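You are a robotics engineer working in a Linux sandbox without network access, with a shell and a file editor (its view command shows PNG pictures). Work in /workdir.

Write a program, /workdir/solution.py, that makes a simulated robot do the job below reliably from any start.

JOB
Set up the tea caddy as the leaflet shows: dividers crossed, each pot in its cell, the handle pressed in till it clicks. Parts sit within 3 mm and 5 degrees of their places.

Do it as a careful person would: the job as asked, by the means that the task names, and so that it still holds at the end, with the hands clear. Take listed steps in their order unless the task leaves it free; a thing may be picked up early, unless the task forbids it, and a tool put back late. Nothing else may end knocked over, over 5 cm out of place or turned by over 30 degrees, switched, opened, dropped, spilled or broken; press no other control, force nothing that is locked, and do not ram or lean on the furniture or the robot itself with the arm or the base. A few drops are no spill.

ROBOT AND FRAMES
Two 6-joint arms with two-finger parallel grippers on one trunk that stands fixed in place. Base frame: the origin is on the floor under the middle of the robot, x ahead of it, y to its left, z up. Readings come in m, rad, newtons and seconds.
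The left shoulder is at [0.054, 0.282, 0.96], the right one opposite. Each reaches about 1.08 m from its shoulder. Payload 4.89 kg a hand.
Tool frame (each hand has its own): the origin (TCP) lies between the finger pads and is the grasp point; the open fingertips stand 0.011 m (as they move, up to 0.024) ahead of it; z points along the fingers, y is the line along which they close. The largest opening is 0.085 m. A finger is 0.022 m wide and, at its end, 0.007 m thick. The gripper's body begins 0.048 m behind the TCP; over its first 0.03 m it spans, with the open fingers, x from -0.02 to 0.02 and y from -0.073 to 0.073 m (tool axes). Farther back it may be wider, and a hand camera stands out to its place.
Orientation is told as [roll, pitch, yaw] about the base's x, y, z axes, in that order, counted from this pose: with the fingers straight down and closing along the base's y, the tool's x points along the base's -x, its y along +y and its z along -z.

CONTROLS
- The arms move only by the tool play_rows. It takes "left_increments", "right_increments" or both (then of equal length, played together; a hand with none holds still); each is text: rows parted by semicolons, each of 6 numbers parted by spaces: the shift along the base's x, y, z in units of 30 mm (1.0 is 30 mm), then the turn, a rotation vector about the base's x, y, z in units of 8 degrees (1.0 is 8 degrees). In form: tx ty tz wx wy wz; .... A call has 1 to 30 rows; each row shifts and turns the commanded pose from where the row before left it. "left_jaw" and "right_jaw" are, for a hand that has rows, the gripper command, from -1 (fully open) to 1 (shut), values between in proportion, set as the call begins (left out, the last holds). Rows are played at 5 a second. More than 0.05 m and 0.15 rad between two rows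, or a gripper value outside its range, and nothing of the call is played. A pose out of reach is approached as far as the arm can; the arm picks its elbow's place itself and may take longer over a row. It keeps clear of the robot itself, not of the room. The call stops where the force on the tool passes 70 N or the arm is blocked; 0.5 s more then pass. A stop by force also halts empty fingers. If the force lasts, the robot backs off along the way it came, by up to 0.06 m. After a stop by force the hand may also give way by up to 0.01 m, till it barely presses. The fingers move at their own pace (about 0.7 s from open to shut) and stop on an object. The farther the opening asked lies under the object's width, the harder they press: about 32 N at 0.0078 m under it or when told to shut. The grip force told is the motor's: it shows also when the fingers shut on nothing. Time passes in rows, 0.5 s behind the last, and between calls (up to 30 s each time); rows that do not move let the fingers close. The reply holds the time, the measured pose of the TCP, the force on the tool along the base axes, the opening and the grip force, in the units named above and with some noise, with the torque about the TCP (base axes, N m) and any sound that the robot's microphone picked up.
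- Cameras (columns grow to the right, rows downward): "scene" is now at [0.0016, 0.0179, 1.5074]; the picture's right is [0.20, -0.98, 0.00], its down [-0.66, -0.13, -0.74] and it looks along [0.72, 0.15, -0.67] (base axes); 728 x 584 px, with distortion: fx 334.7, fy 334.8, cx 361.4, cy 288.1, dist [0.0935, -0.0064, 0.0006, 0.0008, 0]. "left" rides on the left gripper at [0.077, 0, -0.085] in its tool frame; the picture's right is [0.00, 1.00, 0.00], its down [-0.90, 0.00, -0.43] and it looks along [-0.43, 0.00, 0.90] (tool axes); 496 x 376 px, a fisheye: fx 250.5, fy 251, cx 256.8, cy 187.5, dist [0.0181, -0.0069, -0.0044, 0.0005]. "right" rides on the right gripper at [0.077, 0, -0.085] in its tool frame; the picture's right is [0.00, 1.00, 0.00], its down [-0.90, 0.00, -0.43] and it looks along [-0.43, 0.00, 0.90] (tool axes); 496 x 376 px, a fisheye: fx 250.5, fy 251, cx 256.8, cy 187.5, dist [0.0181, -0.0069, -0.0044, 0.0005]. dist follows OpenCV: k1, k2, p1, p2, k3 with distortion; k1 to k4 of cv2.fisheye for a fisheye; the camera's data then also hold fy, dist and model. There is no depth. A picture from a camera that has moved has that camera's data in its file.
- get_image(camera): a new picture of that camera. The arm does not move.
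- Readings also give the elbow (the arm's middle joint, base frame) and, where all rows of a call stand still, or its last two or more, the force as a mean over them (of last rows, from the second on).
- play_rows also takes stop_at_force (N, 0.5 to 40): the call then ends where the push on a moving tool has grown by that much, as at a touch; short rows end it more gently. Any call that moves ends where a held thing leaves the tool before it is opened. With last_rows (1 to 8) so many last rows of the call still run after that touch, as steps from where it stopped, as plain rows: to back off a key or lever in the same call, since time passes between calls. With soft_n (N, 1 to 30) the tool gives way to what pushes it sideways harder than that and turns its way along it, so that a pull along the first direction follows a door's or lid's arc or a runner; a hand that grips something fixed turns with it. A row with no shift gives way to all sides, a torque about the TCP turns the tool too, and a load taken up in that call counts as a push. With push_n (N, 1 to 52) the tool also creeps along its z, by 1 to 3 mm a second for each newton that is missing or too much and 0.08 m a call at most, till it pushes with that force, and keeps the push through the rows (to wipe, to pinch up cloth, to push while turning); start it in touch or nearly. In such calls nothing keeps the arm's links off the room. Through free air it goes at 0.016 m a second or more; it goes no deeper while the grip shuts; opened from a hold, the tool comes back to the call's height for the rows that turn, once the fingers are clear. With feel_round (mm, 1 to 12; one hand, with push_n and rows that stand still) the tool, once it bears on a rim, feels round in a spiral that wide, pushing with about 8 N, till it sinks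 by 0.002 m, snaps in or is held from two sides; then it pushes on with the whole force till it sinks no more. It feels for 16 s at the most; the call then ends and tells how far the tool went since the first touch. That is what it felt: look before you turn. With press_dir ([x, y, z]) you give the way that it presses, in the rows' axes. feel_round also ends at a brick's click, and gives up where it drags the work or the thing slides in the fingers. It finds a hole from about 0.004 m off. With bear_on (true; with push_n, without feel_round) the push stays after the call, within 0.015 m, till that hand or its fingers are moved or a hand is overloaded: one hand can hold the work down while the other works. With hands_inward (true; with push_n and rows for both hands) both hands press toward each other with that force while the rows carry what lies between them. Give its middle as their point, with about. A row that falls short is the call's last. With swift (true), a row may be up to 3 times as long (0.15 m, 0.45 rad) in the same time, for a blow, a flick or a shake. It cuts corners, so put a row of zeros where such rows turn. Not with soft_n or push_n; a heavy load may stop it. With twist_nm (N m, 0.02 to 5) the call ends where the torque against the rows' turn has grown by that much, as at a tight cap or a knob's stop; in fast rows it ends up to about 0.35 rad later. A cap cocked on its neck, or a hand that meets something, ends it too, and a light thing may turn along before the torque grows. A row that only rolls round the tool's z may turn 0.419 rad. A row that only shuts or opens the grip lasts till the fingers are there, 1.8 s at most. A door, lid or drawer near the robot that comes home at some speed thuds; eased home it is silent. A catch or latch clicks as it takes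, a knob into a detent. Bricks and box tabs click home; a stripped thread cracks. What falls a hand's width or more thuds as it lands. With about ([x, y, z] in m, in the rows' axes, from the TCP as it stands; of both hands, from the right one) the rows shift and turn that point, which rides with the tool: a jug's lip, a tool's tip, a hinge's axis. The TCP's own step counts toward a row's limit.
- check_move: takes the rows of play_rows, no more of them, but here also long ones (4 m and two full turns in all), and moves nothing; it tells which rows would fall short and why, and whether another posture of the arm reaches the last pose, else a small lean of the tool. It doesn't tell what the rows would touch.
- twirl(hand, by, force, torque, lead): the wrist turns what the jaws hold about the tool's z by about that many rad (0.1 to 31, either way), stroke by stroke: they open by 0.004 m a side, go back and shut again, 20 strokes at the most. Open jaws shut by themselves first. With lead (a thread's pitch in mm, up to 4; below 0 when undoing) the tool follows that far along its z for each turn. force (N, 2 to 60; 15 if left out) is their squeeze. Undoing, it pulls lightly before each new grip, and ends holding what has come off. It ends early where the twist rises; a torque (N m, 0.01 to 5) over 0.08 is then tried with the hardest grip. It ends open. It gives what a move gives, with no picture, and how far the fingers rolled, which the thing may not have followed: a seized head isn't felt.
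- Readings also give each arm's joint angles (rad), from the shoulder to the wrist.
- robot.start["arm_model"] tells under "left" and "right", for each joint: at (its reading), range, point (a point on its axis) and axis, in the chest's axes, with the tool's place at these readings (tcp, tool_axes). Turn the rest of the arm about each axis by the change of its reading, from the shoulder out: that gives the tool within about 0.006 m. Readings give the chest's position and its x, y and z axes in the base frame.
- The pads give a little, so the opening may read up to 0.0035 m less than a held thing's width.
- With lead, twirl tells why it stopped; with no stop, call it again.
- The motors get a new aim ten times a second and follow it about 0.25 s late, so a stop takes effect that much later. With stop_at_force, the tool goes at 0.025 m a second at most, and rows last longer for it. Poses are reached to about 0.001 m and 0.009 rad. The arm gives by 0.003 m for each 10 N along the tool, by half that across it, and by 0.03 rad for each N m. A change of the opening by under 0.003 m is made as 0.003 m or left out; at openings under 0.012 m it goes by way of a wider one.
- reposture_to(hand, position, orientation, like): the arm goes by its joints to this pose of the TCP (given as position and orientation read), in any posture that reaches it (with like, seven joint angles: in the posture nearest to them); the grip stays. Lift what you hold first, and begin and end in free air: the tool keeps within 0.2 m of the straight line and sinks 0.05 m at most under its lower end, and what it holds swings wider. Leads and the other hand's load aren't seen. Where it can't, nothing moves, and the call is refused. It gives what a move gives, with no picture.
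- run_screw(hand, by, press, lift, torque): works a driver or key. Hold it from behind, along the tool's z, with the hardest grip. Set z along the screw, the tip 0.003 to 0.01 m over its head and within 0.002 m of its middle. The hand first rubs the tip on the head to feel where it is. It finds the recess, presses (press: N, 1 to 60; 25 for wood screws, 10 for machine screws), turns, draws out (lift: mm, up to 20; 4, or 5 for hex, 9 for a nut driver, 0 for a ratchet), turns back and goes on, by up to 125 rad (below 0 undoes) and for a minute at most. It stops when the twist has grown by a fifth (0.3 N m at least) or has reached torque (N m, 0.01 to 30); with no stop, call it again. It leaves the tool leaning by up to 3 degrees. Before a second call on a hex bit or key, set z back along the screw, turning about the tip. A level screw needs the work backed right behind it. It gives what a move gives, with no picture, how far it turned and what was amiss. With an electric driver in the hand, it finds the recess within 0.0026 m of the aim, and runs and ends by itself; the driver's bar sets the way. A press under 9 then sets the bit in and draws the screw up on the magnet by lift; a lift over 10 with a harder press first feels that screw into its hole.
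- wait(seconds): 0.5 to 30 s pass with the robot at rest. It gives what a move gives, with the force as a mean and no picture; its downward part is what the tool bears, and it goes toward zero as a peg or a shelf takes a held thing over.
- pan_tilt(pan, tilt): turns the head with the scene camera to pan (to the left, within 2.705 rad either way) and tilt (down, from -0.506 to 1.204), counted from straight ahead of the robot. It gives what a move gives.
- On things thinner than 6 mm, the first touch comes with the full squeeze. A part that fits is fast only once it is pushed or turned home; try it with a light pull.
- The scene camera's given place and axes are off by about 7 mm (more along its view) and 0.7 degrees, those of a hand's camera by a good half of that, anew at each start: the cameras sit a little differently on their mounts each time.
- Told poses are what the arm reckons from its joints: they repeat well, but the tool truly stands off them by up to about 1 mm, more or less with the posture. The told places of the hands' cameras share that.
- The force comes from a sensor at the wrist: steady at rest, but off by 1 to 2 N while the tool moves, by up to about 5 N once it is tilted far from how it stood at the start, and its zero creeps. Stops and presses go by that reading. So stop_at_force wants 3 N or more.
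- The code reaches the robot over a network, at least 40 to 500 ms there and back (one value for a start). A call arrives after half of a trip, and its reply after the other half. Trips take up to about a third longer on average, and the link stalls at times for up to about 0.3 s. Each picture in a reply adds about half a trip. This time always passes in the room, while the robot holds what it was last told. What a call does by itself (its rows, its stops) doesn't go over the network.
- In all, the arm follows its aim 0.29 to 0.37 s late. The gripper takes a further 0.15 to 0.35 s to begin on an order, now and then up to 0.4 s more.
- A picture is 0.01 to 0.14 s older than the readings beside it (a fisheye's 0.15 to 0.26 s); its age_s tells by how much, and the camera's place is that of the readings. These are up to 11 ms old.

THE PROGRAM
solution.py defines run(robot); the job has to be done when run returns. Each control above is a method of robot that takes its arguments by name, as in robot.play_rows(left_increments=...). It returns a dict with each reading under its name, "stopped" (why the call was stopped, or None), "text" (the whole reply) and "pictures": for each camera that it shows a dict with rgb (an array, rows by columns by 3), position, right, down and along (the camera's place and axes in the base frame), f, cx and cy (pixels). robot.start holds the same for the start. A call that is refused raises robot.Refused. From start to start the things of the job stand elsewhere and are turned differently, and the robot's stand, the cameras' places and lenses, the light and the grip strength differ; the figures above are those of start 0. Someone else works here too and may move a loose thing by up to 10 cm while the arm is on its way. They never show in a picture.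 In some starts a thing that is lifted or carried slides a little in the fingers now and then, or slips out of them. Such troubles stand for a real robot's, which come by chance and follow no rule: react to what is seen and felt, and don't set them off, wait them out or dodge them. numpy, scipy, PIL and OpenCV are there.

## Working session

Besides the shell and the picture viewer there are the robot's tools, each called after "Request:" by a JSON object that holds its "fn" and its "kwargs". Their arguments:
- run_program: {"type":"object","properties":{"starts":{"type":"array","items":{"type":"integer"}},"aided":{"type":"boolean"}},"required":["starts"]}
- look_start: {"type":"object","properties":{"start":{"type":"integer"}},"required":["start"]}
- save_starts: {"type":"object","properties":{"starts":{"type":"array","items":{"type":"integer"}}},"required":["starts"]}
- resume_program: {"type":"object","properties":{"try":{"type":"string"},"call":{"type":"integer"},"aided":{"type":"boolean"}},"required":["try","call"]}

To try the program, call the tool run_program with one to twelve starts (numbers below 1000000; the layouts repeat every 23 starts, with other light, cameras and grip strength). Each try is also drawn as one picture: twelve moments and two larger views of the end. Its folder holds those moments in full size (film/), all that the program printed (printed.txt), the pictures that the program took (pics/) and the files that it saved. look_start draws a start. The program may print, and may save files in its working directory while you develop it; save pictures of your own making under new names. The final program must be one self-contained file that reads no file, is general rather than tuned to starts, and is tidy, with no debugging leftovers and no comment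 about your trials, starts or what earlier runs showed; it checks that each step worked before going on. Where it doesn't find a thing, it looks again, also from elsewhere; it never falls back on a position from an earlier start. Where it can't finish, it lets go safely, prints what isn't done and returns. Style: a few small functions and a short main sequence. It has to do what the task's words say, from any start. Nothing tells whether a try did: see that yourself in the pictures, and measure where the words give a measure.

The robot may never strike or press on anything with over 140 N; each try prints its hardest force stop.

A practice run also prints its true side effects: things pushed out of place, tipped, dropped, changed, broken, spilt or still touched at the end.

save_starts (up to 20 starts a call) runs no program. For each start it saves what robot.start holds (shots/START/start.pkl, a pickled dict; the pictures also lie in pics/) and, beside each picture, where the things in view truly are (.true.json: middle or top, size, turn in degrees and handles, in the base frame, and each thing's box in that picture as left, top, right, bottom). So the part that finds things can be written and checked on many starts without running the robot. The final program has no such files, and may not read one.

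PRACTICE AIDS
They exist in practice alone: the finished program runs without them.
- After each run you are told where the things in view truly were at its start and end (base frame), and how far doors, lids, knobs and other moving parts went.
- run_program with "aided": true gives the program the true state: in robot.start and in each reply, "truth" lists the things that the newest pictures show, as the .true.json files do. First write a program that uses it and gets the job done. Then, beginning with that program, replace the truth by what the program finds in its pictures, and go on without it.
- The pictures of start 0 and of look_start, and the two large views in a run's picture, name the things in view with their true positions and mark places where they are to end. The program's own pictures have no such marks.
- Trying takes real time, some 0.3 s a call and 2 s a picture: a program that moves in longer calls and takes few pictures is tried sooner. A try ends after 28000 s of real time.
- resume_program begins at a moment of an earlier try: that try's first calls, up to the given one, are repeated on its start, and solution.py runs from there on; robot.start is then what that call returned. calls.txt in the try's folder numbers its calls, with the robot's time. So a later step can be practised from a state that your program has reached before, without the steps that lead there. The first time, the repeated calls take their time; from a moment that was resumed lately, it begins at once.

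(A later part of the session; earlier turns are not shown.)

View /workdir/view/m0.png

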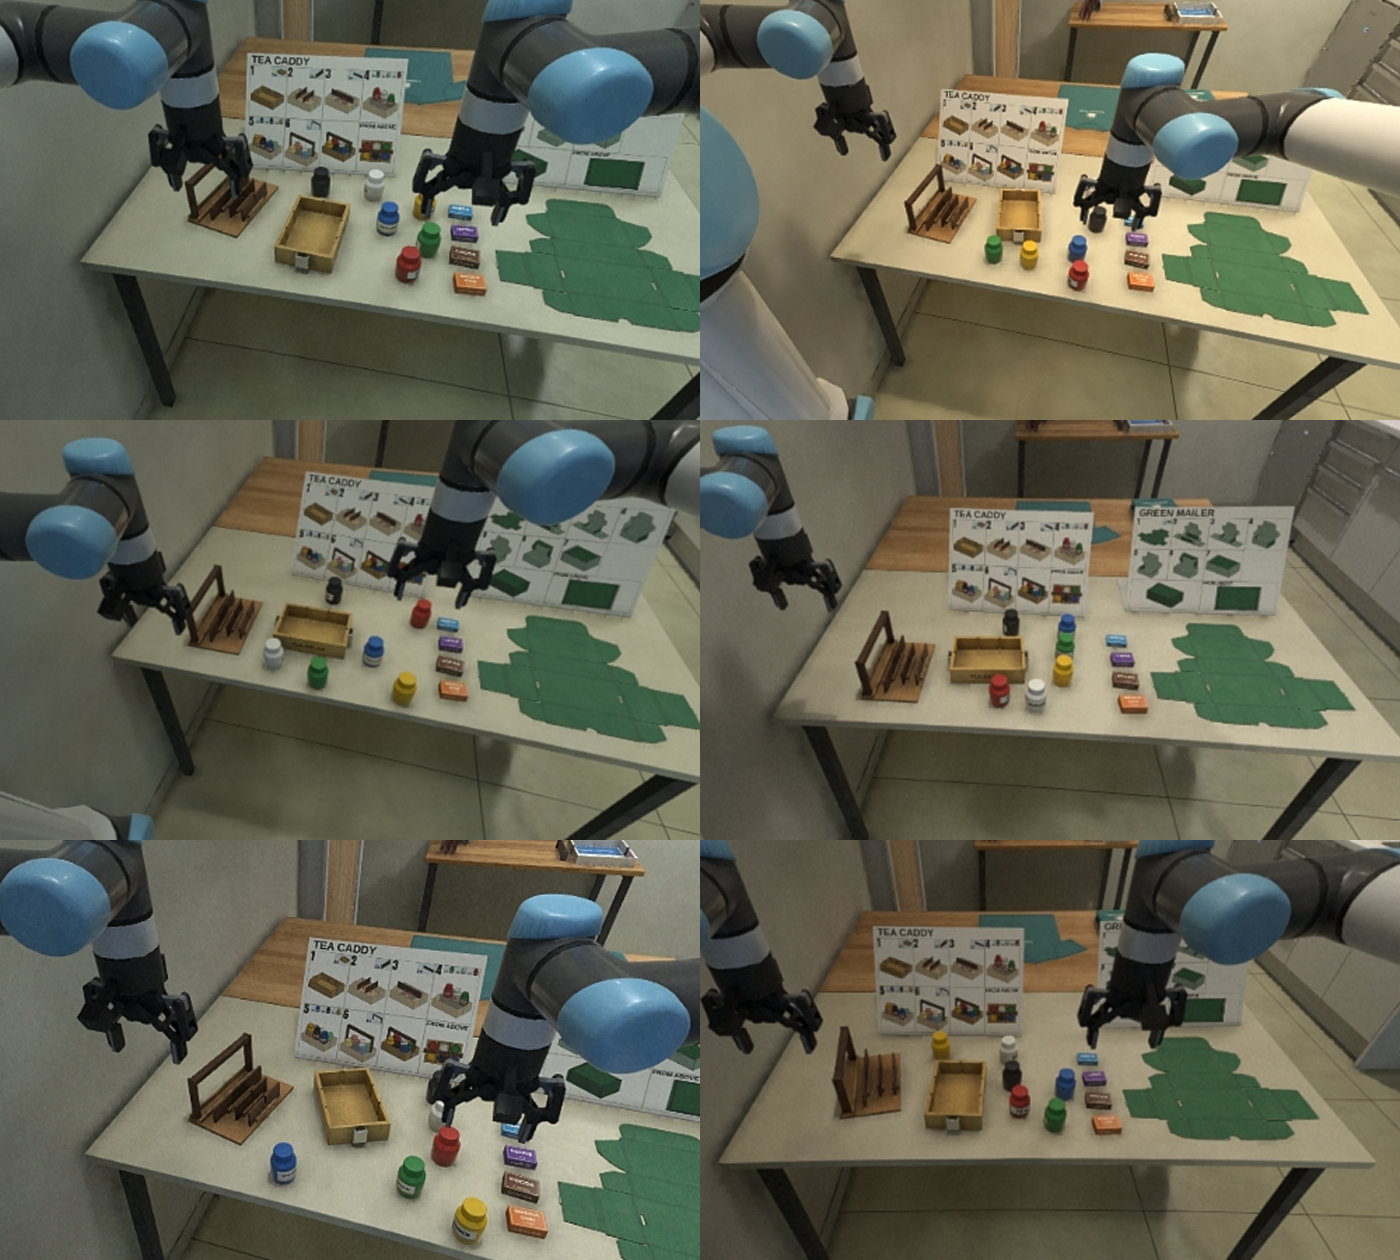

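```bash
cd /workdir; cat > dev/summ2.py <<'E'
import json,pickle,numpy as np
for s in range(23):
    th={}
    for c in ['scene','left','right']:
        for i,t in enumerate(json.load(open(f'shots/{s}/pics/000_{c}.true.json'))['things']):
            th[(t['name'],tuple(t['centre']))]=t
    d=pickle.load(open(f'shots/{s}/start.pkl','rb'))
    o=[]
    for k,t in sorted(th.items()):
        if 'mailer' in t['name'] or 'short' in t['name'] or 'cocoa' in t['name'] or 'toffee' in t['name'] or 'rack' in t['name']: continue
        o.append('%s %.3f %.3f%s'%(t['name'].replace(' pot','')[:9],*t['centre'][:2],'' if 'pot' in t['name'] else ' y%d'%t['yaw']))
    print(s,'|'.join(o))
    print('     ',d['left_position'],d['right_position'],set(str(t.get('size')) for t in th.values() if 'carton' not in t['name']).__len__(), set(t['foot_top_z'][0] for t in th.values() if 'foot_top_z' in t))
E
python3 dev/summ2.py
```

```text
0 caddy han 0.889 0.404 y-14|cardamom 0.795 -0.121|chai cart 0.705 -0.205 y-86|coffee 0.961 0.147|ginger 0.922 -0.114|long divi 0.879 0.365 y-14|milk powd 0.850 -0.030|sugar 0.972 0.010|tea caddy 0.783 0.134 y-5|tea 0.712 -0.079
      [0.5333, 0.2649, 1.0676] [0.5484, -0.1132, 1.0624] 6 {0.74, 0.748}
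1 caddy han 0.806 0.429 y-7|cardamom 0.660 0.182|chai cart 0.655 -0.205 y-86|coffee 0.845 -0.092|ginger 0.660 0.084|long divi 0.802 0.389 y-7|milk powd 0.710 -0.041|sugar 0.982 -0.077|tea caddy 0.829 0.141 y9|tea 0.619 -0.049
      [0.578, 0.4358, 1.1006] [0.5554, -0.0754, 1.0268] 6 {0.74, 0.748}
2 caddy han 0.755 0.443 y0|cardamom 0.609 0.107|chai cart 0.655 -0.205 y-86|coffee 0.929 0.122|ginger 0.612 -0.092|long divi 0.755 0.403 y0|milk powd 0.711 -0.014|sugar 0.642 0.226|tea caddy 0.761 0.149 y-90|tea 0.884 -0.125
      [0.465, 0.3888, 0.9997] [0.5559, -0.0732, 1.0823] 7 {0.74, 0.748}
3 caddy han 0.792 0.375 y-1|cardamom 0.868 -0.105|coffee 0.969 0.043|ginger 0.779 -0.095|long divi 0.791 0.335 y-1|milk powd 0.953 -0.114|sugar 0.692 -0.028|tea caddy 0.821 0.096 y-87|tea 0.701 0.058
      [0.6511, 0.422, 1.046] [0.4159, -0.5652, 1.1387] 6 {0.74, 0.748}
4 caddy han 0.813 0.432 y-14|cardamom 0.670 -0.005|chai cart 0.655 -0.205 y-86|coffee 0.949 -0.037|ginger 0.607 -0.109|long divi 0.803 0.393 y-14|milk powd 0.631 0.232|sugar 0.862 -0.050|tea caddy 0.844 0.147 y24|tea 0.770 -0.062
      [0.4976, 0.3848, 1.1034] [0.5552, -0.0762, 1.0376] 6 {0.74, 0.748}
5 caddy han 0.794 0.365 y10|cardamom 0.662 -0.137|chai cart 0.655 -0.255 y-86|coffee 0.794 -0.043|ginger 0.915 0.147|long divi 0.801 0.326 y10|milk powd 0.763 -0.173|sugar 0.895 -0.036|tea caddy 0.743 0.092 y-3|tea 0.704 -0.057
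      [0.5281, 0.3355, 1.0887] [0.5246, -0.1971, 1.0991] 7 {0.74, 0.748}
6 caddy han 0.835 0.379 y-6|cardamom 0.789 -0.033|chai cart 0.655 -0.255 y-86|coffee 0.885 -0.159|ginger 0.697 -0.079|long divi 0.831 0.340 y-6|milk powd 0.618 -0.143|sugar 0.902 -0.071|tea caddy 0.765 0.096 y10|tea 0.752 -0.166
      [0.6411, 0.3919, 1.0968] [0.5376, -0.1573, 1.0041] 6 {0.74, 0.748}
7 caddy han 0.793 0.391 y-4|cardamom 0.702 -0.007|chai cart 0.655 -0.255 y-86|coffee 0.814 -0.141|ginger 0.616 -0.070|long divi 0.790 0.351 y-4|milk powd 0.627 0.131|sugar 0.672 -0.154|tea caddy 0.830 0.137 y-173|tea 0.935 -0.152
      [0.6499, 0.3551, 1.0433] [0.6303, -0.2516, 1.0953] 7 {0.74, 0.748}
8 caddy han 0.738 0.431 y-6|cardamom 0.645 -0.118|chai cart 0.655 -0.205 y-86|coffee 0.927 -0.088|ginger 0.716 -0.033|long divi 0.734 0.391 y-6|milk powd 0.635 0.217|sugar 0.623 0.012|tea caddy 0.820 0.146 y119|tea 0.818 -0.100
      [0.5141, 0.3097, 1.0277] [0.5472, -0.1213, 1.0957] 7 {0.74, 0.748}
9 caddy han 0.916 0.407 y-2|cardamom 0.679 -0.123|chai cart 0.705 -0.205 y-86|coffee 0.852 -0.033|ginger 0.696 0.098|long divi 0.915 0.367 y-2|milk powd 0.767 -0.045|sugar 1.052 -0.097|tea caddy 0.859 0.160 y-90|tea 1.003 0.038
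      [0.4944, 0.2643, 1.0851] [0.5377, -0.1584, 1.0223] 6 {0.74, 0.748}
10 caddy han 0.791 0.303 y-2|cardamom 0.912 -0.135|chai cart 0.655 -0.255 y-86|coffee 0.758 -0.092|ginger 0.597 -0.045|long divi 0.790 0.263 y-2|milk powd 0.889 0.118|sugar 0.902 -0.005|tea caddy 0.714 0.093 y-1|tea 0.815 -0.176
      [0.6653, 0.2882, 1.0372] [0.5179, -0.2136, 1.0372] 7 {0.74, 0.748}
11 caddy han 0.833 0.417 y20|cardamom 0.735 -0.117|chai cart 0.655 -0.205 y-86|coffee 0.815 0.009|ginger 0.722 0.007|long divi 0.846 0.380 y20|milk powd 0.617 0.055|sugar 0.618 -0.051|tea caddy 0.774 0.169 y-176|tea 0.930 0.044
      [0.5212, 0.2846, 1.0659] [0.6334, -0.1158, 1.0426] 6 {0.74, 0.748}
12 caddy han 0.885 0.372 y-21|cardamom 0.742 -0.168|chai cart 0.705 -0.255 y-86|coffee 0.658 -0.131|ginger 0.679 0.069|long divi 0.870 0.334 y-21|milk powd 0.969 0.042|sugar 0.933 -0.094|tea caddy 0.829 0.086 y-96|tea 0.829 -0.145
      [0.539, 0.2993, 1.0837] [0.5181, -0.2154, 1.089] 6 {0.74, 0.748}
13 caddy han 0.364 0.776 y41|cardamom 0.713 0.422|chai cart 0.679 0.247 y-41|coffee 0.473 0.406|ginger 0.626 0.360|long divi 0.390 0.746 y41|milk powd 0.627 0.462|sugar 0.765 0.522|tea caddy 0.523 0.580 y-45|tea 0.381 0.525
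      [0.2047, 0.7877, 1.0468] [0.554, 0.0833, 1.0036] 7 {0.74, 0.748}
14 caddy han 0.768 0.432 y5|cardamom 0.651 -0.078|chai cart 0.655 -0.205 y-86|coffee 0.930 0.116|ginger 0.998 -0.134|long divi 0.772 0.392 y5|milk powd 0.906 0.009|sugar 0.917 0.224|tea caddy 0.724 0.129 y137|tea 0.801 -0.097
      [0.5211, 0.2925, 1.043] [0.5463, -0.1294, 0.9969] 6 {0.74, 0.748}
15 caddy han 0.774 0.382 y-6|cardamom 0.716 -0.159|chai cart 0.705 -0.255 y-86|coffee 0.904 -0.056|ginger 0.704 -0.064|long divi 0.769 0.343 y-6|milk powd 0.969 0.202|sugar 0.977 0.073|tea caddy 0.786 0.085 y-5|tea 0.800 -0.043
      [0.643, 0.4334, 1.0768] [0.5442, -0.1348, 1.0325] 7 {0.74, 0.748}
16 caddy han 0.767 0.375 y21|cardamom 0.857 -0.047|chai cart 0.705 -0.255 y-86|coffee 0.948 -0.141|ginger 0.769 -0.108|long divi 0.782 0.338 y21|milk powd 0.849 -0.129|sugar 0.658 0.000|tea caddy 0.828 0.098 y-11|tea 0.650 -0.109
      [0.6231, 0.3171, 1.1011] [0.6279, -0.2083, 1.0842] 7 {0.74, 0.748}
17 caddy han 0.793 0.376 y-13|cardamom 0.859 -0.074|chai cart 0.705 -0.255 y-86|coffee 0.869 -0.181|ginger 0.688 0.075|long divi 0.784 0.338 y-13|milk powd 0.962 0.188|sugar 0.973 -0.013|tea caddy 0.820 0.096 y-95|tea 0.752 -0.149
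      [0.5579, 0.223, 1.0048] [0.5448, -0.1276, 1.102] 6 {0.74, 0.748}
18 caddy han 0.813 0.487 y0|cardamom 0.686 -0.007|chai cart 0.705 -0.155 y-86|coffee 0.884 0.044|ginger 0.698 0.285|long divi 0.812 0.447 y0|milk powd 0.703 0.184|sugar 0.965 0.027|tea caddy 0.864 0.230 y85|tea 0.783 0.027
      [0.5182, 0.377, 1.0139] [0.5514, -0.1001, 1.0797] 7 {0.74, 0.748}
19 caddy han 0.861 0.373 y-2|cardamom 0.931 0.103|chai cart 0.655 -0.255 y-86|coffee 0.824 -0.158|ginger 0.663 -0.103|long divi 0.860 0.333 y-2|milk powd 0.631 0.015|sugar 0.623 0.103|tea caddy 0.755 0.094 y-88|tea 0.740 -0.074
      [0.5729, 0.3873, 1.046] [0.5497, -0.1114, 1.0616] 7 {0.74, 0.748}
20 caddy han 0.899 0.375 y-14|cardamom 0.761 -0.081|chai cart 0.705 -0.255 y-86|coffee 0.987 -0.029|ginger 0.680 0.065|long divi 0.890 0.336 y-14|milk powd 0.689 0.190|sugar 0.841 -0.093|tea caddy 0.830 0.090 y-90|tea 0.685 -0.053
      [0.595, 0.3321, 1.0264] [0.5289, -0.1855, 1.0466] 7 {0.74, 0.748}
21 caddy han 0.836 0.445 y-27|cardamom 0.621 -0.044|chai cart 0.655 -0.155 y-86|coffee 0.646 0.048|ginger 0.822 -0.022|long divi 0.818 0.410 y-27|milk powd 0.738 0.045|sugar 0.911 0.032|tea caddy 0.731 0.186 y10|tea 0.901 0.224
      [0.5376, 0.3507, 1.0779] [0.5564, -0.067, 1.0155] 6 {0.74, 0.748}
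22 caddy han 0.811 0.409 y-18|cardamom 0.920 -0.016|coffee 0.785 0.039|ginger 0.692 0.164|long divi 0.799 0.371 y-18|milk powd 1.001 -0.083|sugar 0.911 -0.117|tea caddy 0.922 0.139 y-91|tea 0.803 0.134
      [0.4999, 0.3442, 1.0281] [0.4201, -0.5493, 1.1179] 6 {0.74, 0.748}
```

View /workdir/view/m6.png

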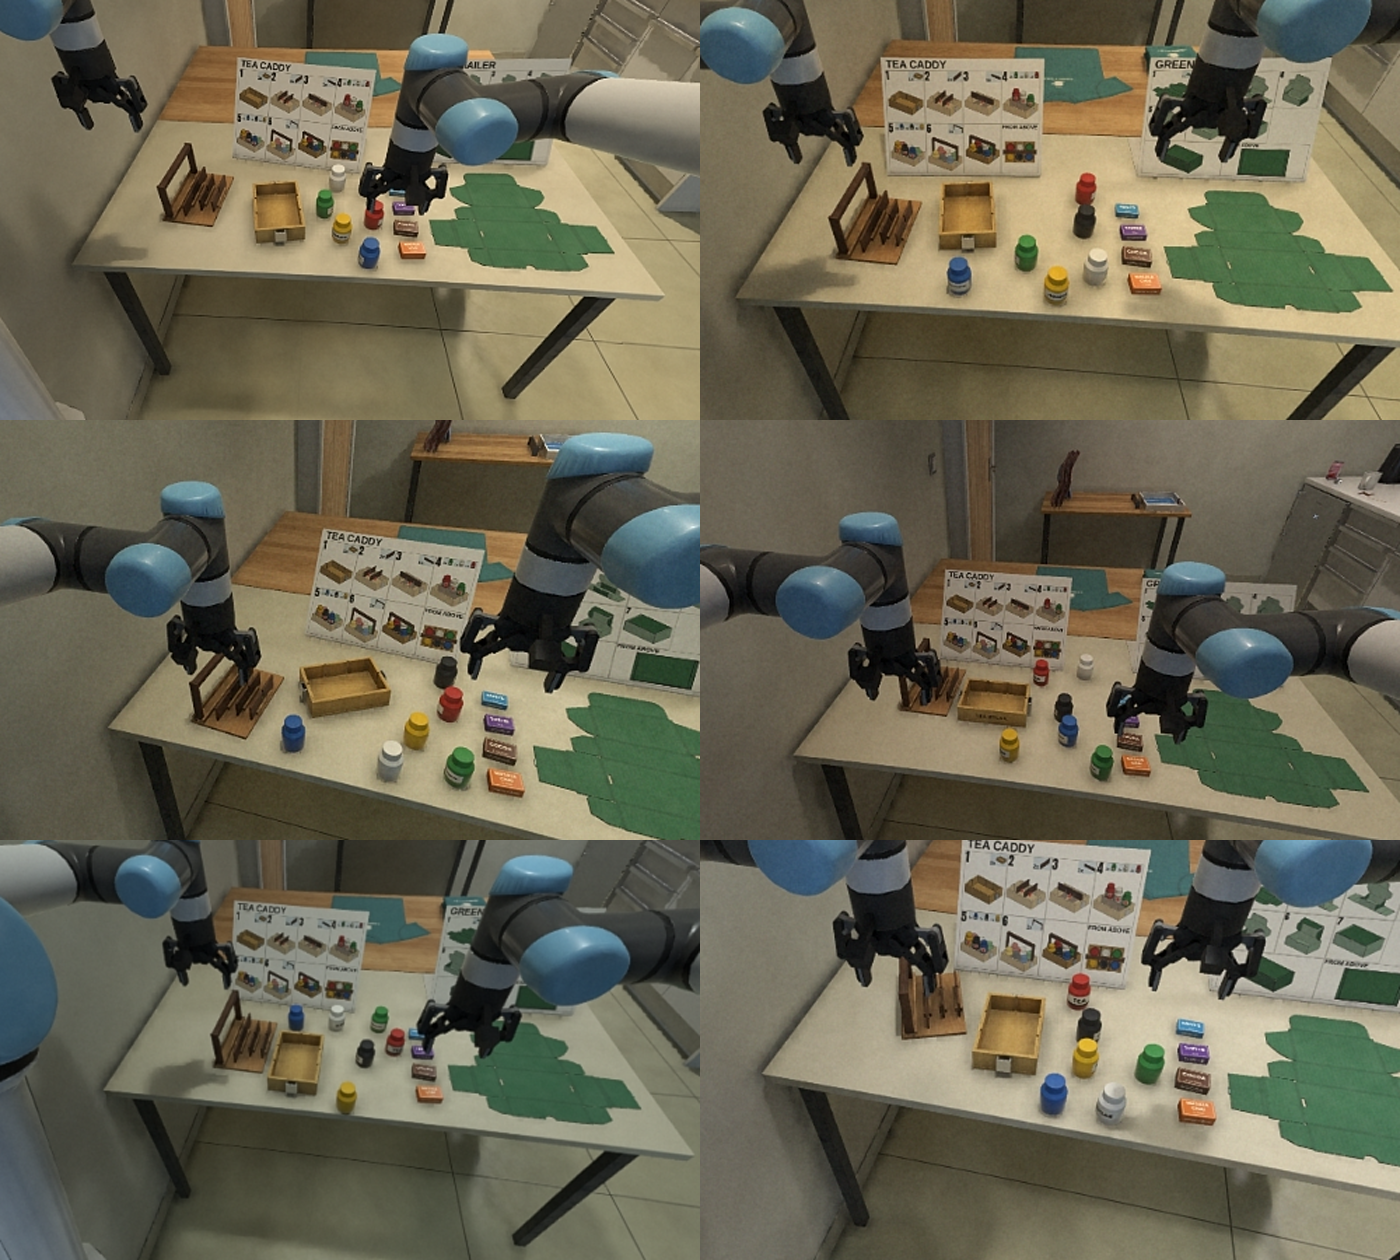

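View /workdir/view/m12.png

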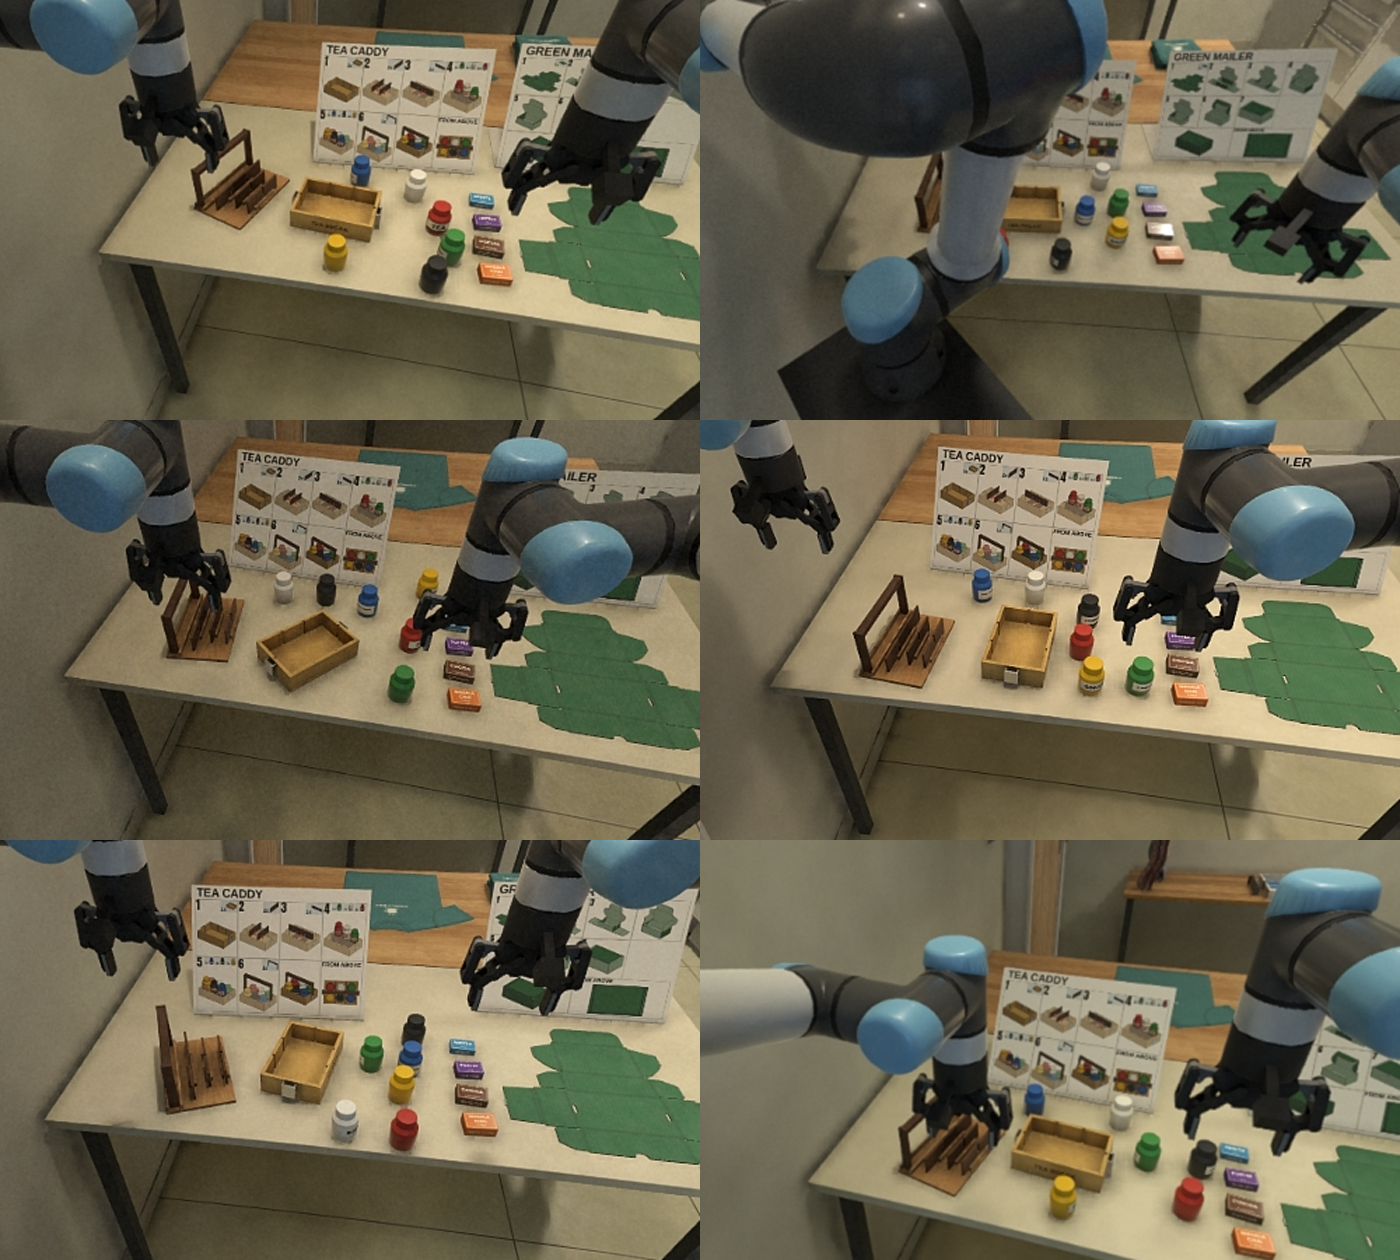

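Request:
{"fn": "look_start", "kwargs": {"start": 3}}

```text
time_s: 0.0
left_position: [0.6511, 0.422, 1.046]
left_orientation: [-0.001, 0.0, -0.001]
left_ft_force: [0.0, 0.0, 0.0]
left_wrist_torque: [0.0, 0.0, 0.0]
left_width: 0.0853
left_grasp_force: 0.1
left_joint angles: [-0.232, 0.222, 0.0, 1.573, 1.794, 1.571, -0.234]
left_elbow: [0.153, 0.435, 1.375]
right_position: [0.4159, -0.5652, 1.1387]
right_orientation: [0.0, -0.002, 0.0]
right_ft_force: [0.0, 0.0, 0.0]
right_wrist_torque: [0.0, 0.0, 0.0]
right_width: 0.0853
right_grasp_force: 0.1
right_joint angles: [-0.744, -0.316, 0.0, 1.845, 1.531, 1.569, -0.744]
right_elbow: [-0.0319, -0.3259, 1.364]
chest position: [0.0001, 0.0002, 0.9599]
chest axes: [[1.0, -0.0004, 0.0], [0.0004, 1.0, 0.0], [0.0, 0.0, 1.0]]
head pan, tilt: [0.066, 0.703]
pictures: runs/003_start3/pics/000_scene.png, runs/003_start3/pics/000_right.png, runs/003_start3/pics/000_left.png
```

View /workdir/view/m18.png

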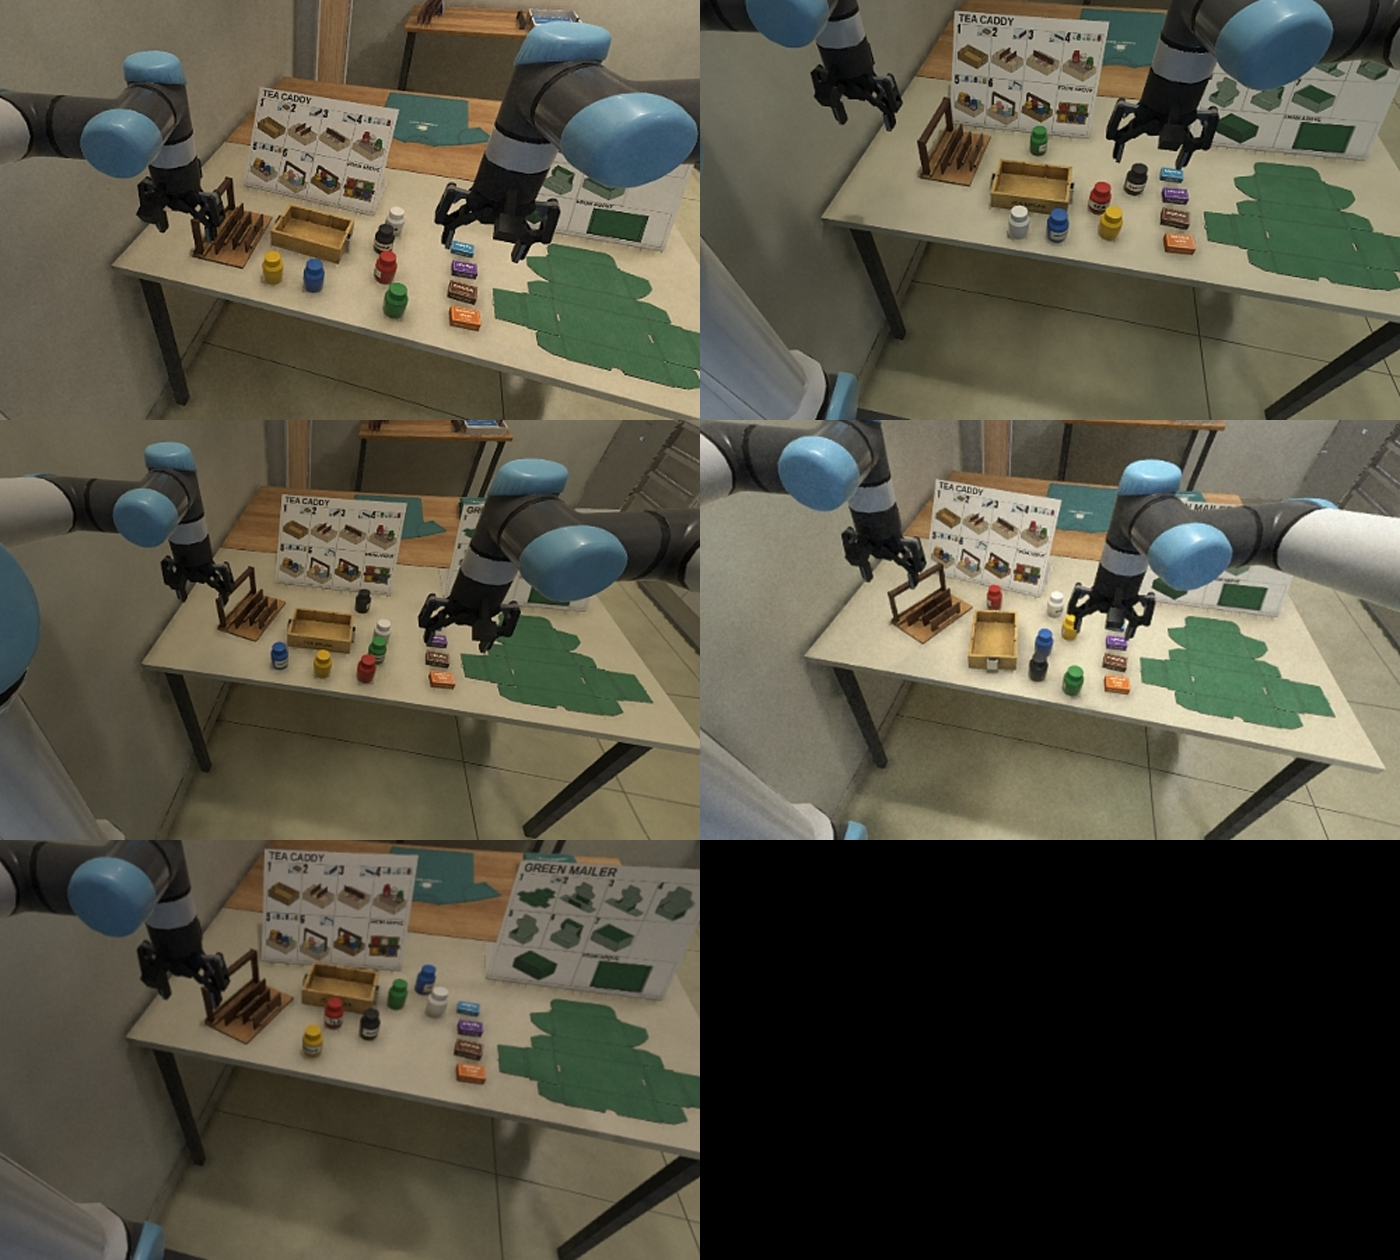

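```bash
cd /workdir; cat > dev/lib0.py <<'E'
import numpy as np, cv2
from scipy.spatial.transform import Rotation as Rot
DOWN = np.diag([-1.0, 1.0, -1.0])
def unit(v):
    v=np.asarray(v,float); return v/np.linalg.norm(v,axis=-1,keepdims=True)
def rays(pic, uv):
    uv=np.asarray(uv,float).reshape(-1,1,2)
    K=np.array([[pic['f'],0,pic['cx']],[0,pic['fy'],pic['cy']],[0,0,1.]])
    if pic['model']=='fisheye': n=cv2.fisheye.undistortPoints(uv,K,np.array(pic['dist'],float))
    else: n=cv2.undistortPoints(uv,K,np.array(pic['dist'],float))
    n=n.reshape(-1,2)
    return unit(n[:,:1]*pic['right']+n[:,1:]*pic['down']+pic['along'])
def onz(pic,uv,z):
    r=rays(pic,uv); p=np.array(pic['position']); return p+r*((z-p[2])/r[:,2:])
def project(pic,P):
    d=np.asarray(P,float)-pic['position']
    x,y,z=d@pic['right'],d@pic['down'],d@pic['along']
    k=pic['dist']
    if pic['model']=='fisheye':
        r=np.hypot(x,y)+1e-12; t=np.arctan2(r,z); t2=t*t
        s=t*(1+t2*(k[0]+t2*(k[1]+t2*(k[2]+t2*k[3]))))/r
        a,b=x*s,y*s
    else:
        x,y=x/z,y/z; r2=x*x+y*y; s=1+r2*(k[0]+r2*(k[1]+r2*k[4]))
        a=x*s+2*k[2]*x*y+k[3]*(r2+2*x*x); b=y*s+k[2]*(r2+2*y*y)+2*k[3]*x*y
    return np.stack([a*pic['f']+pic['cx'],b*pic['fy']+pic['cy']],-1)
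def ori(yaw=0,tilt=0):
    return (Rot.from_euler('z',yaw,degrees=True)*Rot.from_euler('y',-tilt,degrees=True)).as_matrix()@DOWN
class B:
    def __init__(s,robot): s.r=robot; s.last=robot.start
    def pose(s,h):
        return np.array(s.last[h+'_position']),Rot.from_euler('xyz',s.last[h+'_orientation']).as_matrix()@DOWN
    def go(s,h,p,R=None,jaw=None,step=0.04,**kw):
        p0,R0=s.pose(h)
        if R is None:R=R0
        d=np.asarray(p)-p0; w=Rot.from_matrix(R@R0.T).as_rotvec()
        n=int(max(1,np.ceil(np.linalg.norm(d)/step),np.ceil(np.linalg.norm(w)/0.13)))
        row=' '.join('%.5f'%v for v in np.r_[d/n/0.03,np.degrees(w)/n/8])
        while n>0:
            a={h+'_increments':';'.join([row]*min(n,30))}
            if jaw is not None:a[h+'_jaw']=jaw
            s.last=s.r.play_rows(**a,**kw); n-=30
        return s.last
    def cam_at(s,h,c,R,**kw):
        return s.go(h,np.asarray(c)-R@[0.077,0,-0.085],R,**kw)
E
cd dev; python3 - <<'E'
from lib0 import *
import pickle
d=pickle.load(open('../shots/3/start.pkl','rb'))
p=d['pictures']['scene']
print(onz(p,[[328.6,267],[427,269]],0.74))
print(rays(p,[[328.6,193],[429,193]]),p['position'])
E
cd ..; cat dev/lib0.py > solution.py; cat >> solution.py <<'E'

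import pickle
def run(robot):
    b=B(robot); pics=[]
    def snap(h):
        r=robot.get_image(camera=h); print(r['text']); pics.append((h,r))
    def show(r): print({k:v for k,v in r.items() if k not in('pictures','truth','text')}); print('PICS',list(r.get('pictures',{}))); print(r['text'])
    show(b.cam_at('left',[0.80,0.12,1.0],ori(0,35))); snap('left')
    show(b.cam_at('left',[0.90,0.20,0.97],ori(0,35))); snap('left')
    show(b.cam_at('left',[0.90,0.05,0.97],ori(0,35))); snap('left')
    show(b.cam_at('left',[0.74,0.10,1.0],ori(0,0))); snap('left')
    show(b.cam_at('left',[0.74,0.10,0.93],ori(0,0))); snap('left')
    show(b.cam_at('left',[0.74,0.10,1.0],ori(0,0)))
    show(b.cam_at('left',[0.72,0.32,1.0],ori(0,0))); snap('left')
    show(b.cam_at('left',[0.79,0.16,0.97],ori(90,20))); snap('left')
    show(b.cam_at('left',[0.79,0.16,1.05],ori(90,20)))
    pickle.dump(pics,open('pics.pkl','wb'))
E
```

```text
[[ 1.04187981  0.21514963  0.74      ]
 [ 1.05457872 -0.20310514  0.74      ]]
[[ 0.90702725  0.16201869 -0.38865347]
 [ 0.91195593 -0.1463925  -0.38328269]] [0.0048 0.006  1.5105]
```

```bash
cd /workdir; sed -i 's/\[0.80,0.12,1.0\],ori(0,35)/[0.80,0.05,1.0],ori(-5,35)/; s/\[0.90,0.20,0.97\],ori(0,35)/[0.92,0.13,0.97],ori(-10,35)/; s/\[0.90,0.05,0.97\],ori(0,35)/[0.92,-0.02,0.93],ori(-30,40)/' solution.py; tail -18 solution.py
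```

```text
        return s.go(h,np.asarray(c)-R@[0.077,0,-0.085],R,**kw)

import pickle
def run(robot):
    b=B(robot); pics=[]
    def snap(h):
        r=robot.get_image(camera=h); print(r['text']); pics.append((h,r))
    def show(r): print({k:v for k,v in r.items() if k not in('pictures','truth','text')}); print('PICS',list(r.get('pictures',{}))); print(r['text'])
    show(b.cam_at('left',[0.80,0.05,1.0],ori(-5,35))); snap('left')
    show(b.cam_at('left',[0.92,0.13,0.97],ori(-10,35))); snap('left')
    show(b.cam_at('left',[0.92,-0.02,0.93],ori(-30,40))); snap('left')
    show(b.cam_at('left',[0.74,0.10,1.0],ori(0,0))); snap('left')
    show(b.cam_at('left',[0.74,0.10,0.93],ori(0,0))); snap('left')
    show(b.cam_at('left',[0.74,0.10,1.0],ori(0,0)))
    show(b.cam_at('left',[0.72,0.32,1.0],ori(0,0))); snap('left')
    show(b.cam_at('left',[0.79,0.16,0.97],ori(90,20))); snap('left')
    show(b.cam_at('left',[0.79,0.16,1.05],ori(90,20)))
    pickle.dump(pics,open('pics.pkl','wb'))
```

Request:
{"fn": "run_program", "kwargs": {"starts": [3], "aided": true}}

```text
start 3: the program ran to its end; ended at 22 s after 16 calls; force stops 0; side effects: none; picture: runs/004_start3/film.png
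truly, at the start (base frame, m): tea caddy middle [0.821, 0.096, 0.766], turned -87.0 degrees; short divider middle [0.791, 0.3, 0.769], turned -1.0 degrees; short divider middle [0.79, 0.265, 0.769], turned -1.0 degrees; long divider middle [0.791, 0.335, 0.769], turned -1.0 degrees; tea pot middle [0.701, 0.058, 0.777], turned -10.0 degrees; sugar pot middle [0.692, -0.028, 0.777], turned -78.0 degrees; cardamom pot middle [0.868, -0.105, 0.777], turned -112.0 degrees; ginger pot middle [0.779, -0.095, 0.777], turned 91.0 degrees; coffee pot middle [0.969, 0.043, 0.777], turned 173.0 degrees; milk powder pot middle [0.953, -0.114, 0.777], turned -76.0 degrees; caddy handle middle [0.792, 0.375, 0.804], turned -1.0 degrees; divider rack middle [0.791, 0.324, 0.75], turned -91.0 degrees
truly, at the end (base frame, m): tea caddy middle [0.821, 0.096, 0.766], turned -87.0 degrees; short divider middle [0.791, 0.3, 0.769], turned -1.0 degrees; short divider middle [0.79, 0.265, 0.769], turned -1.0 degrees; long divider middle [0.791, 0.335, 0.769], turned -1.0 degrees; tea pot middle [0.701, 0.058, 0.777], turned -10.0 degrees; sugar pot middle [0.692, -0.028, 0.777], turned -78.0 degrees; cardamom pot middle [0.868, -0.105, 0.777], turned -112.0 degrees; ginger pot middle [0.779, -0.095, 0.777], turned 91.0 degrees; coffee pot middle [0.969, 0.043, 0.777], turned 173.0 degrees; milk powder pot middle [0.953, -0.114, 0.777], turned -76.0 degrees; caddy handle middle [0.792, 0.375, 0.804], turned -1.0 degrees; divider rack middle [0.791, 0.324, 0.75], turned -91.0 degrees
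]
left_orientation: [-0.003, -0.353, 1.572]
left_ft_force: [0.9, 1.1, -0.6]
left_wrist_torque: [-0.12, 0.12, 0.04]
left_width: 0.0853
left_grasp_force: 0.0
left_joint angles: [0.143, 0.737, 0.0, 1.161, 1.848, 1.92, 1.724]
left_elbow: [0.3421, 0.372, 1.2749]
right_position: [0.4161, -0.565, 1.1387]
right_orientation: [0.0, -0.002, 0.0]
right_ft_force: [0.5, 0.1, -0.1]
right_wrist_torque: [-0.04, 0.05, 0.02]
right_width: 0.0853
right_grasp_force: 0.0
right_joint angles: [-0.744, -0.316, 0.0, 1.845, 1.531, 1.569, -0.744]
right_elbow: [-0.0319, -0.3259, 1.364]
left joints allow a turn about the tool's z of: [4.712, -1.222]
chest position: [0.0001, 0.0002, 0.9599]
chest axes: [[1.0, 0.0, 0.0], [0.0, 1.0, 0.0], [0.0, 0.0, 1.0]]
head pan, tilt: [0.066, 0.703]
taken
{'stopped': None, 'time_s': 22.1, 'left_position': [0.7894, 0.2612, 0.9956], 'left_orientation': [0.007, -0.342, 1.567], 'left_ft_force': [0.4, 0.9, -0.8], 'left_wrist_torque': [-0.08, 0.04, 0.01], 'left_width': 0.0853, 'left_grasp_force': 0.1, 'left_joint angles': [0.143, 0.688, 0.0, 1.033, 1.665, 1.909, 1.721], 'left_elbow': [0.3262, 0.375, 1.2881], 'right_position': [0.4163, -0.5649, 1.1386], 'right_orientation': [0.0, -0.002, 0.0], 'right_ft_force': [0.3, 0.4, -0.3], 'right_wrist_torque': [-0.1, 0.02, 0.02], 'right_width': 0.0853, 'right_grasp_force': 0.1, 'right_joint angles': [-0.744, -0.316, 0.0, 1.845, 1.531, 1.569, -0.744], 'right_elbow': [-0.0319, -0.3259, 1.364], "left joints allow a turn about the tool's z of": [4.712, -1.222], 'chest position': [0.0002, 0.0002, 0.9599], 'chest axes': [[1.0, 0.0, -0.0002], [0.0, 1.0, 0.0], [0.0002, 0.0, 1.0]], 'head pan, tilt': [0.066, 0.703]}
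PICS []
time_s: 22.1
left_position: [0.7894, 0.2612, 0.9956]
left_orientation: [0.007, -0.342, 1.567]
left_ft_force: [0.4, 0.9, -0.8]
left_wrist_torque: [-0.08, 0.04, 0.01]
left_width: 0.0853
left_grasp_force: 0.1
left_joint angles: [0.143, 0.688, 0.0, 1.033, 1.665, 1.909, 1.721]
left_elbow: [0.3262, 0.375, 1.2881]
right_position: [0.4163, -0.5649, 1.1386]
right_orientation: [0.0, -0.002, 0.0]
right_ft_force: [0.3, 0.4, -0.3]
right_wrist_torque: [-0.1, 0.02, 0.02]
right_width: 0.0853
right_grasp_force: 0.1
right_joint angles: [-0.744, -0.316, 0.0, 1.845, 1.531, 1.569, -0.744]
right_elbow: [-0.0319, -0.3259, 1.364]
left joints allow a turn about the tool's z of: [4.712, -1.222]
chest position: [0.0002, 0.0002, 0.9599]
chest axes: [[1.0, 0.0, -0.0002], [0.0, 1.0, 0.0], [0.0002, 0.0, 1.0]]
head pan, tilt: [0.066, 0.703]
```

```bash
cd /workdir; ls -R runs/004_start3 | head -60; cat runs/004_start3/calls.txt; grep "^{" runs/004_start3/printed.txt | cut -c1-330
```

```text
runs/004_start3:
calls.txt
film
film.png
pics
pics.pkl
printed.txt
solution.py

runs/004_start3/film:
00_0s.png
01_0s.png
02_6s.png
03_6s.png
04_6s.png
05_12s.png
06_12s.png
07_21s.png
08_21s.png
09_21s.png
10_22s.png
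11_22s.png

runs/004_start3/pics:
000_left.json
000_left.png
000_right.json
000_right.png
000_scene.json
000_scene.png
002_left.json
002_left.png
005_left.json
005_left.png
007_left.json
007_left.png
009_left.json
009_left.png
012_left.json
012_left.png
015_left.json
015_left.png
018_left.json
018_left.png
1 4.0 s play_rows
2 4.0 s get_image
3 6.5 s play_rows
4 6.6 s get_image
5 9.0 s play_rows
6 9.1 s get_image
7 11.2 s play_rows
8 11.3 s get_image
9 12.4 s play_rows
10 12.5 s get_image
11 13.7 s play_rows
12 16.5 s play_rows
13 16.6 s get_image
14 20.8 s play_rows
15 20.9 s get_image
16 22.1 s play_rows
{'stopped': None, 'time_s': 4.0, 'left_position': [0.9111, 0.041, 0.9738], 'left_orientation': [0.002, -0.611, -0.089], 'left_ft_force': [0.2, -0.1, -0.1], 'left_wrist_torque': [0.06, 0.01, 0.01], 'left_width': 0.0853, 'left_grasp_force': 0.0, 'left_joint angles': [0.307, 0.895, 0.0, 0.96, 2.454, 1.698, 0.18], 'left_elbow': [0.3
{'stopped': None, 'time_s': 6.5, 'left_position': [1.0301, 0.1102, 0.9452], 'left_orientation': [0.004, -0.613, -0.173], 'left_ft_force': [0.2, -1.3, -0.9], 'left_wrist_torque': [0.18, -0.06, 0.1], 'left_width': 0.0853, 'left_grasp_force': 0.1, 'left_joint angles': [0.178, 1.21, 0.0, 0.424, 2.246, 1.578, 0.005], 'left_elbow': [0
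{'stopped': None, 'time_s': 9.0, 'left_position': [1.021, -0.001, 0.9258], 'left_orientation': [-0.01, -0.663, -0.377], 'left_ft_force': [-0.2, -0.5, -0.2], 'left_wrist_torque': [0.1, -0.06, 0.05], 'left_width': 0.0853, 'left_grasp_force': 0.0, 'left_joint angles': [0.267, 1.429, 0.0, 0.051, 2.142, 1.492, -0.087], 'left_elbow': 
{'stopped': None, 'time_s': 11.2, 'left_position': [0.817, 0.1004, 0.9152], 'left_orientation': [-0.002, -0.011, -0.004], 'left_ft_force': [0.6, 0.2, -0.3], 'left_wrist_torque': [-0.03, 0.08, 0.0], 'left_width': 0.0853, 'left_grasp_force': 0.1, 'left_joint angles': [0.236, 0.867, 0.0, 0.904, 1.784, 1.573, 0.232], 'left_elbow': [
{'stopped': None, 'time_s': 12.4, 'left_position': [0.8172, 0.0999, 0.8454], 'left_orientation': [0.0, 0.01, 0.003], 'left_ft_force': [0.3, 0.1, 0.5], 'left_wrist_torque': [-0.02, 0.05, 0.01], 'left_width': 0.0853, 'left_grasp_force': 0.0, 'left_joint angles': [0.236, 0.934, 0.0, 0.96, 1.885, 1.567, 0.239], 'left_elbow': [0.3911
{'stopped': None, 'time_s': 13.7, 'left_position': [0.8172, 0.1001, 0.9146], 'left_orientation': [0.0, 0.0, -0.005], 'left_ft_force': [-0.3, -0.7, 0.1], 'left_wrist_torque': [0.1, -0.04, -0.02], 'left_width': 0.0853, 'left_grasp_force': 0.0, 'left_joint angles': [0.236, 0.876, 0.0, 0.888, 1.765, 1.571, 0.23], 'left_elbow': [0.37
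{'stopped': None, 'time_s': 16.5, 'left_position': [0.7966, 0.3192, 0.9151], 'left_orientation': [0.002, 0.0, 0.003], 'left_ft_force': [0.3, 0.1, -0.3], 'left_wrist_torque': [0.0, 0.05, 0.0], 'left_width': 0.0853, 'left_grasp_force': 0.0, 'left_joint angles': [-0.045, 0.67, 0.0, 1.255, 1.925, 1.573, -0.042], 'left_elbow': [0.323
{'stopped': None, 'time_s': 20.8, 'left_position': [0.791, 0.2628, 0.9167], 'left_orientation': [-0.003, -0.353, 1.572], 'left_ft_force': [0.9, 1.1, -0.6], 'left_wrist_torque': [-0.12, 0.12, 0.04], 'left_width': 0.0853, 'left_grasp_force': 0.0, 'left_joint angles': [0.143, 0.737, 0.0, 1.161, 1.848, 1.92, 1.724], 'left_elbow': [0
{'stopped': None, 'time_s': 22.1, 'left_position': [0.7894, 0.2612, 0.9956], 'left_orientation': [0.007, -0.342, 1.567], 'left_ft_force': [0.4, 0.9, -0.8], 'left_wrist_torque': [-0.08, 0.04, 0.01], 'left_width': 0.0853, 'left_grasp_force': 0.1, 'left_joint angles': [0.143, 0.688, 0.0, 1.033, 1.665, 1.909, 1.721], 'left_elbow': [
```

View /workdir/runs/004_start3/film.png

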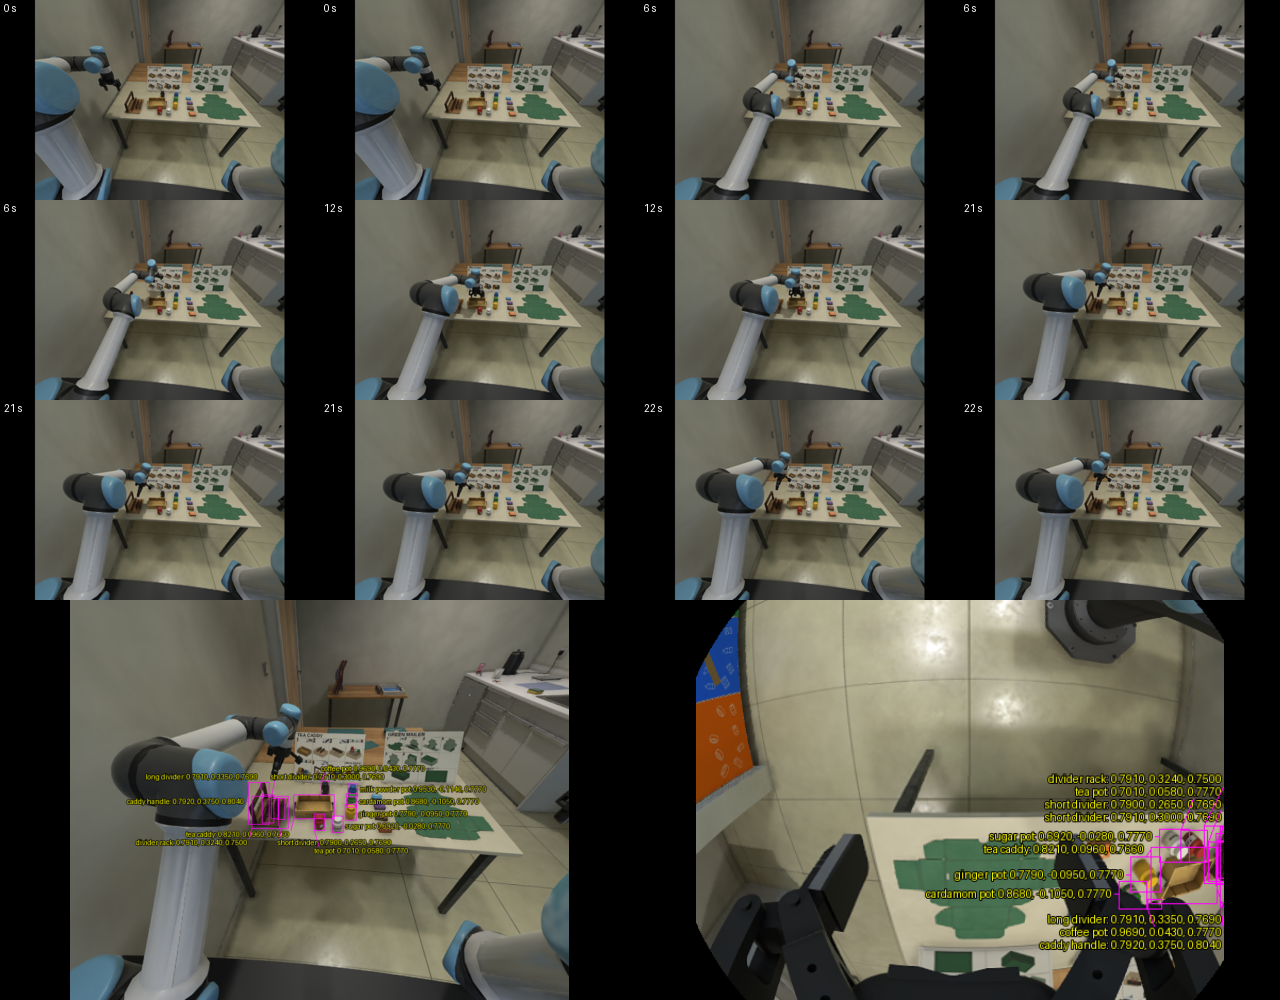

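```bash
cd /workdir; cat > dev/mont.py <<'E'
import sys,cv2,numpy as np
# mont.py out scale cols rot files...
out,sc,cols,rot=sys.argv[1],float(sys.argv[2]),int(sys.argv[3]),int(sys.argv[4])
ims=[cv2.imread(f) for f in sys.argv[5:]]
ims=[cv2.resize(i[::-1,::-1] if rot else i,None,fx=sc,fy=sc,interpolation=cv2.INTER_CUBIC) for i in ims]
H=max(i.shape[0] for i in ims);W=max(i.shape[1] for i in ims)
ims=[cv2.copyMakeBorder(i,0,H-i.shape[0],0,W-i.shape[1],0) for i in ims]
for i,f in zip(ims,sys.argv[5:]): cv2.putText(i,f.split('/')[-1],(4,14),0,0.5,(0,255,255),1)
while len(ims)%cols: ims.append(ims[0]*0)
cv2.imwrite(out,np.vstack([np.hstack(ims[k:k+cols]) for k in range(0,len(ims),cols)]))
E
P=runs/004_start3/pics; python3 dev/mont.py view/a.png 3 1 1 $P/005_left.png;  python3 dev/mont.py view/b.png 3 1 1 $P/007_left.png; python3 dev/mont.py view/c.png 3 1 1 $P/002_left.png
```

```text
(no output)
```

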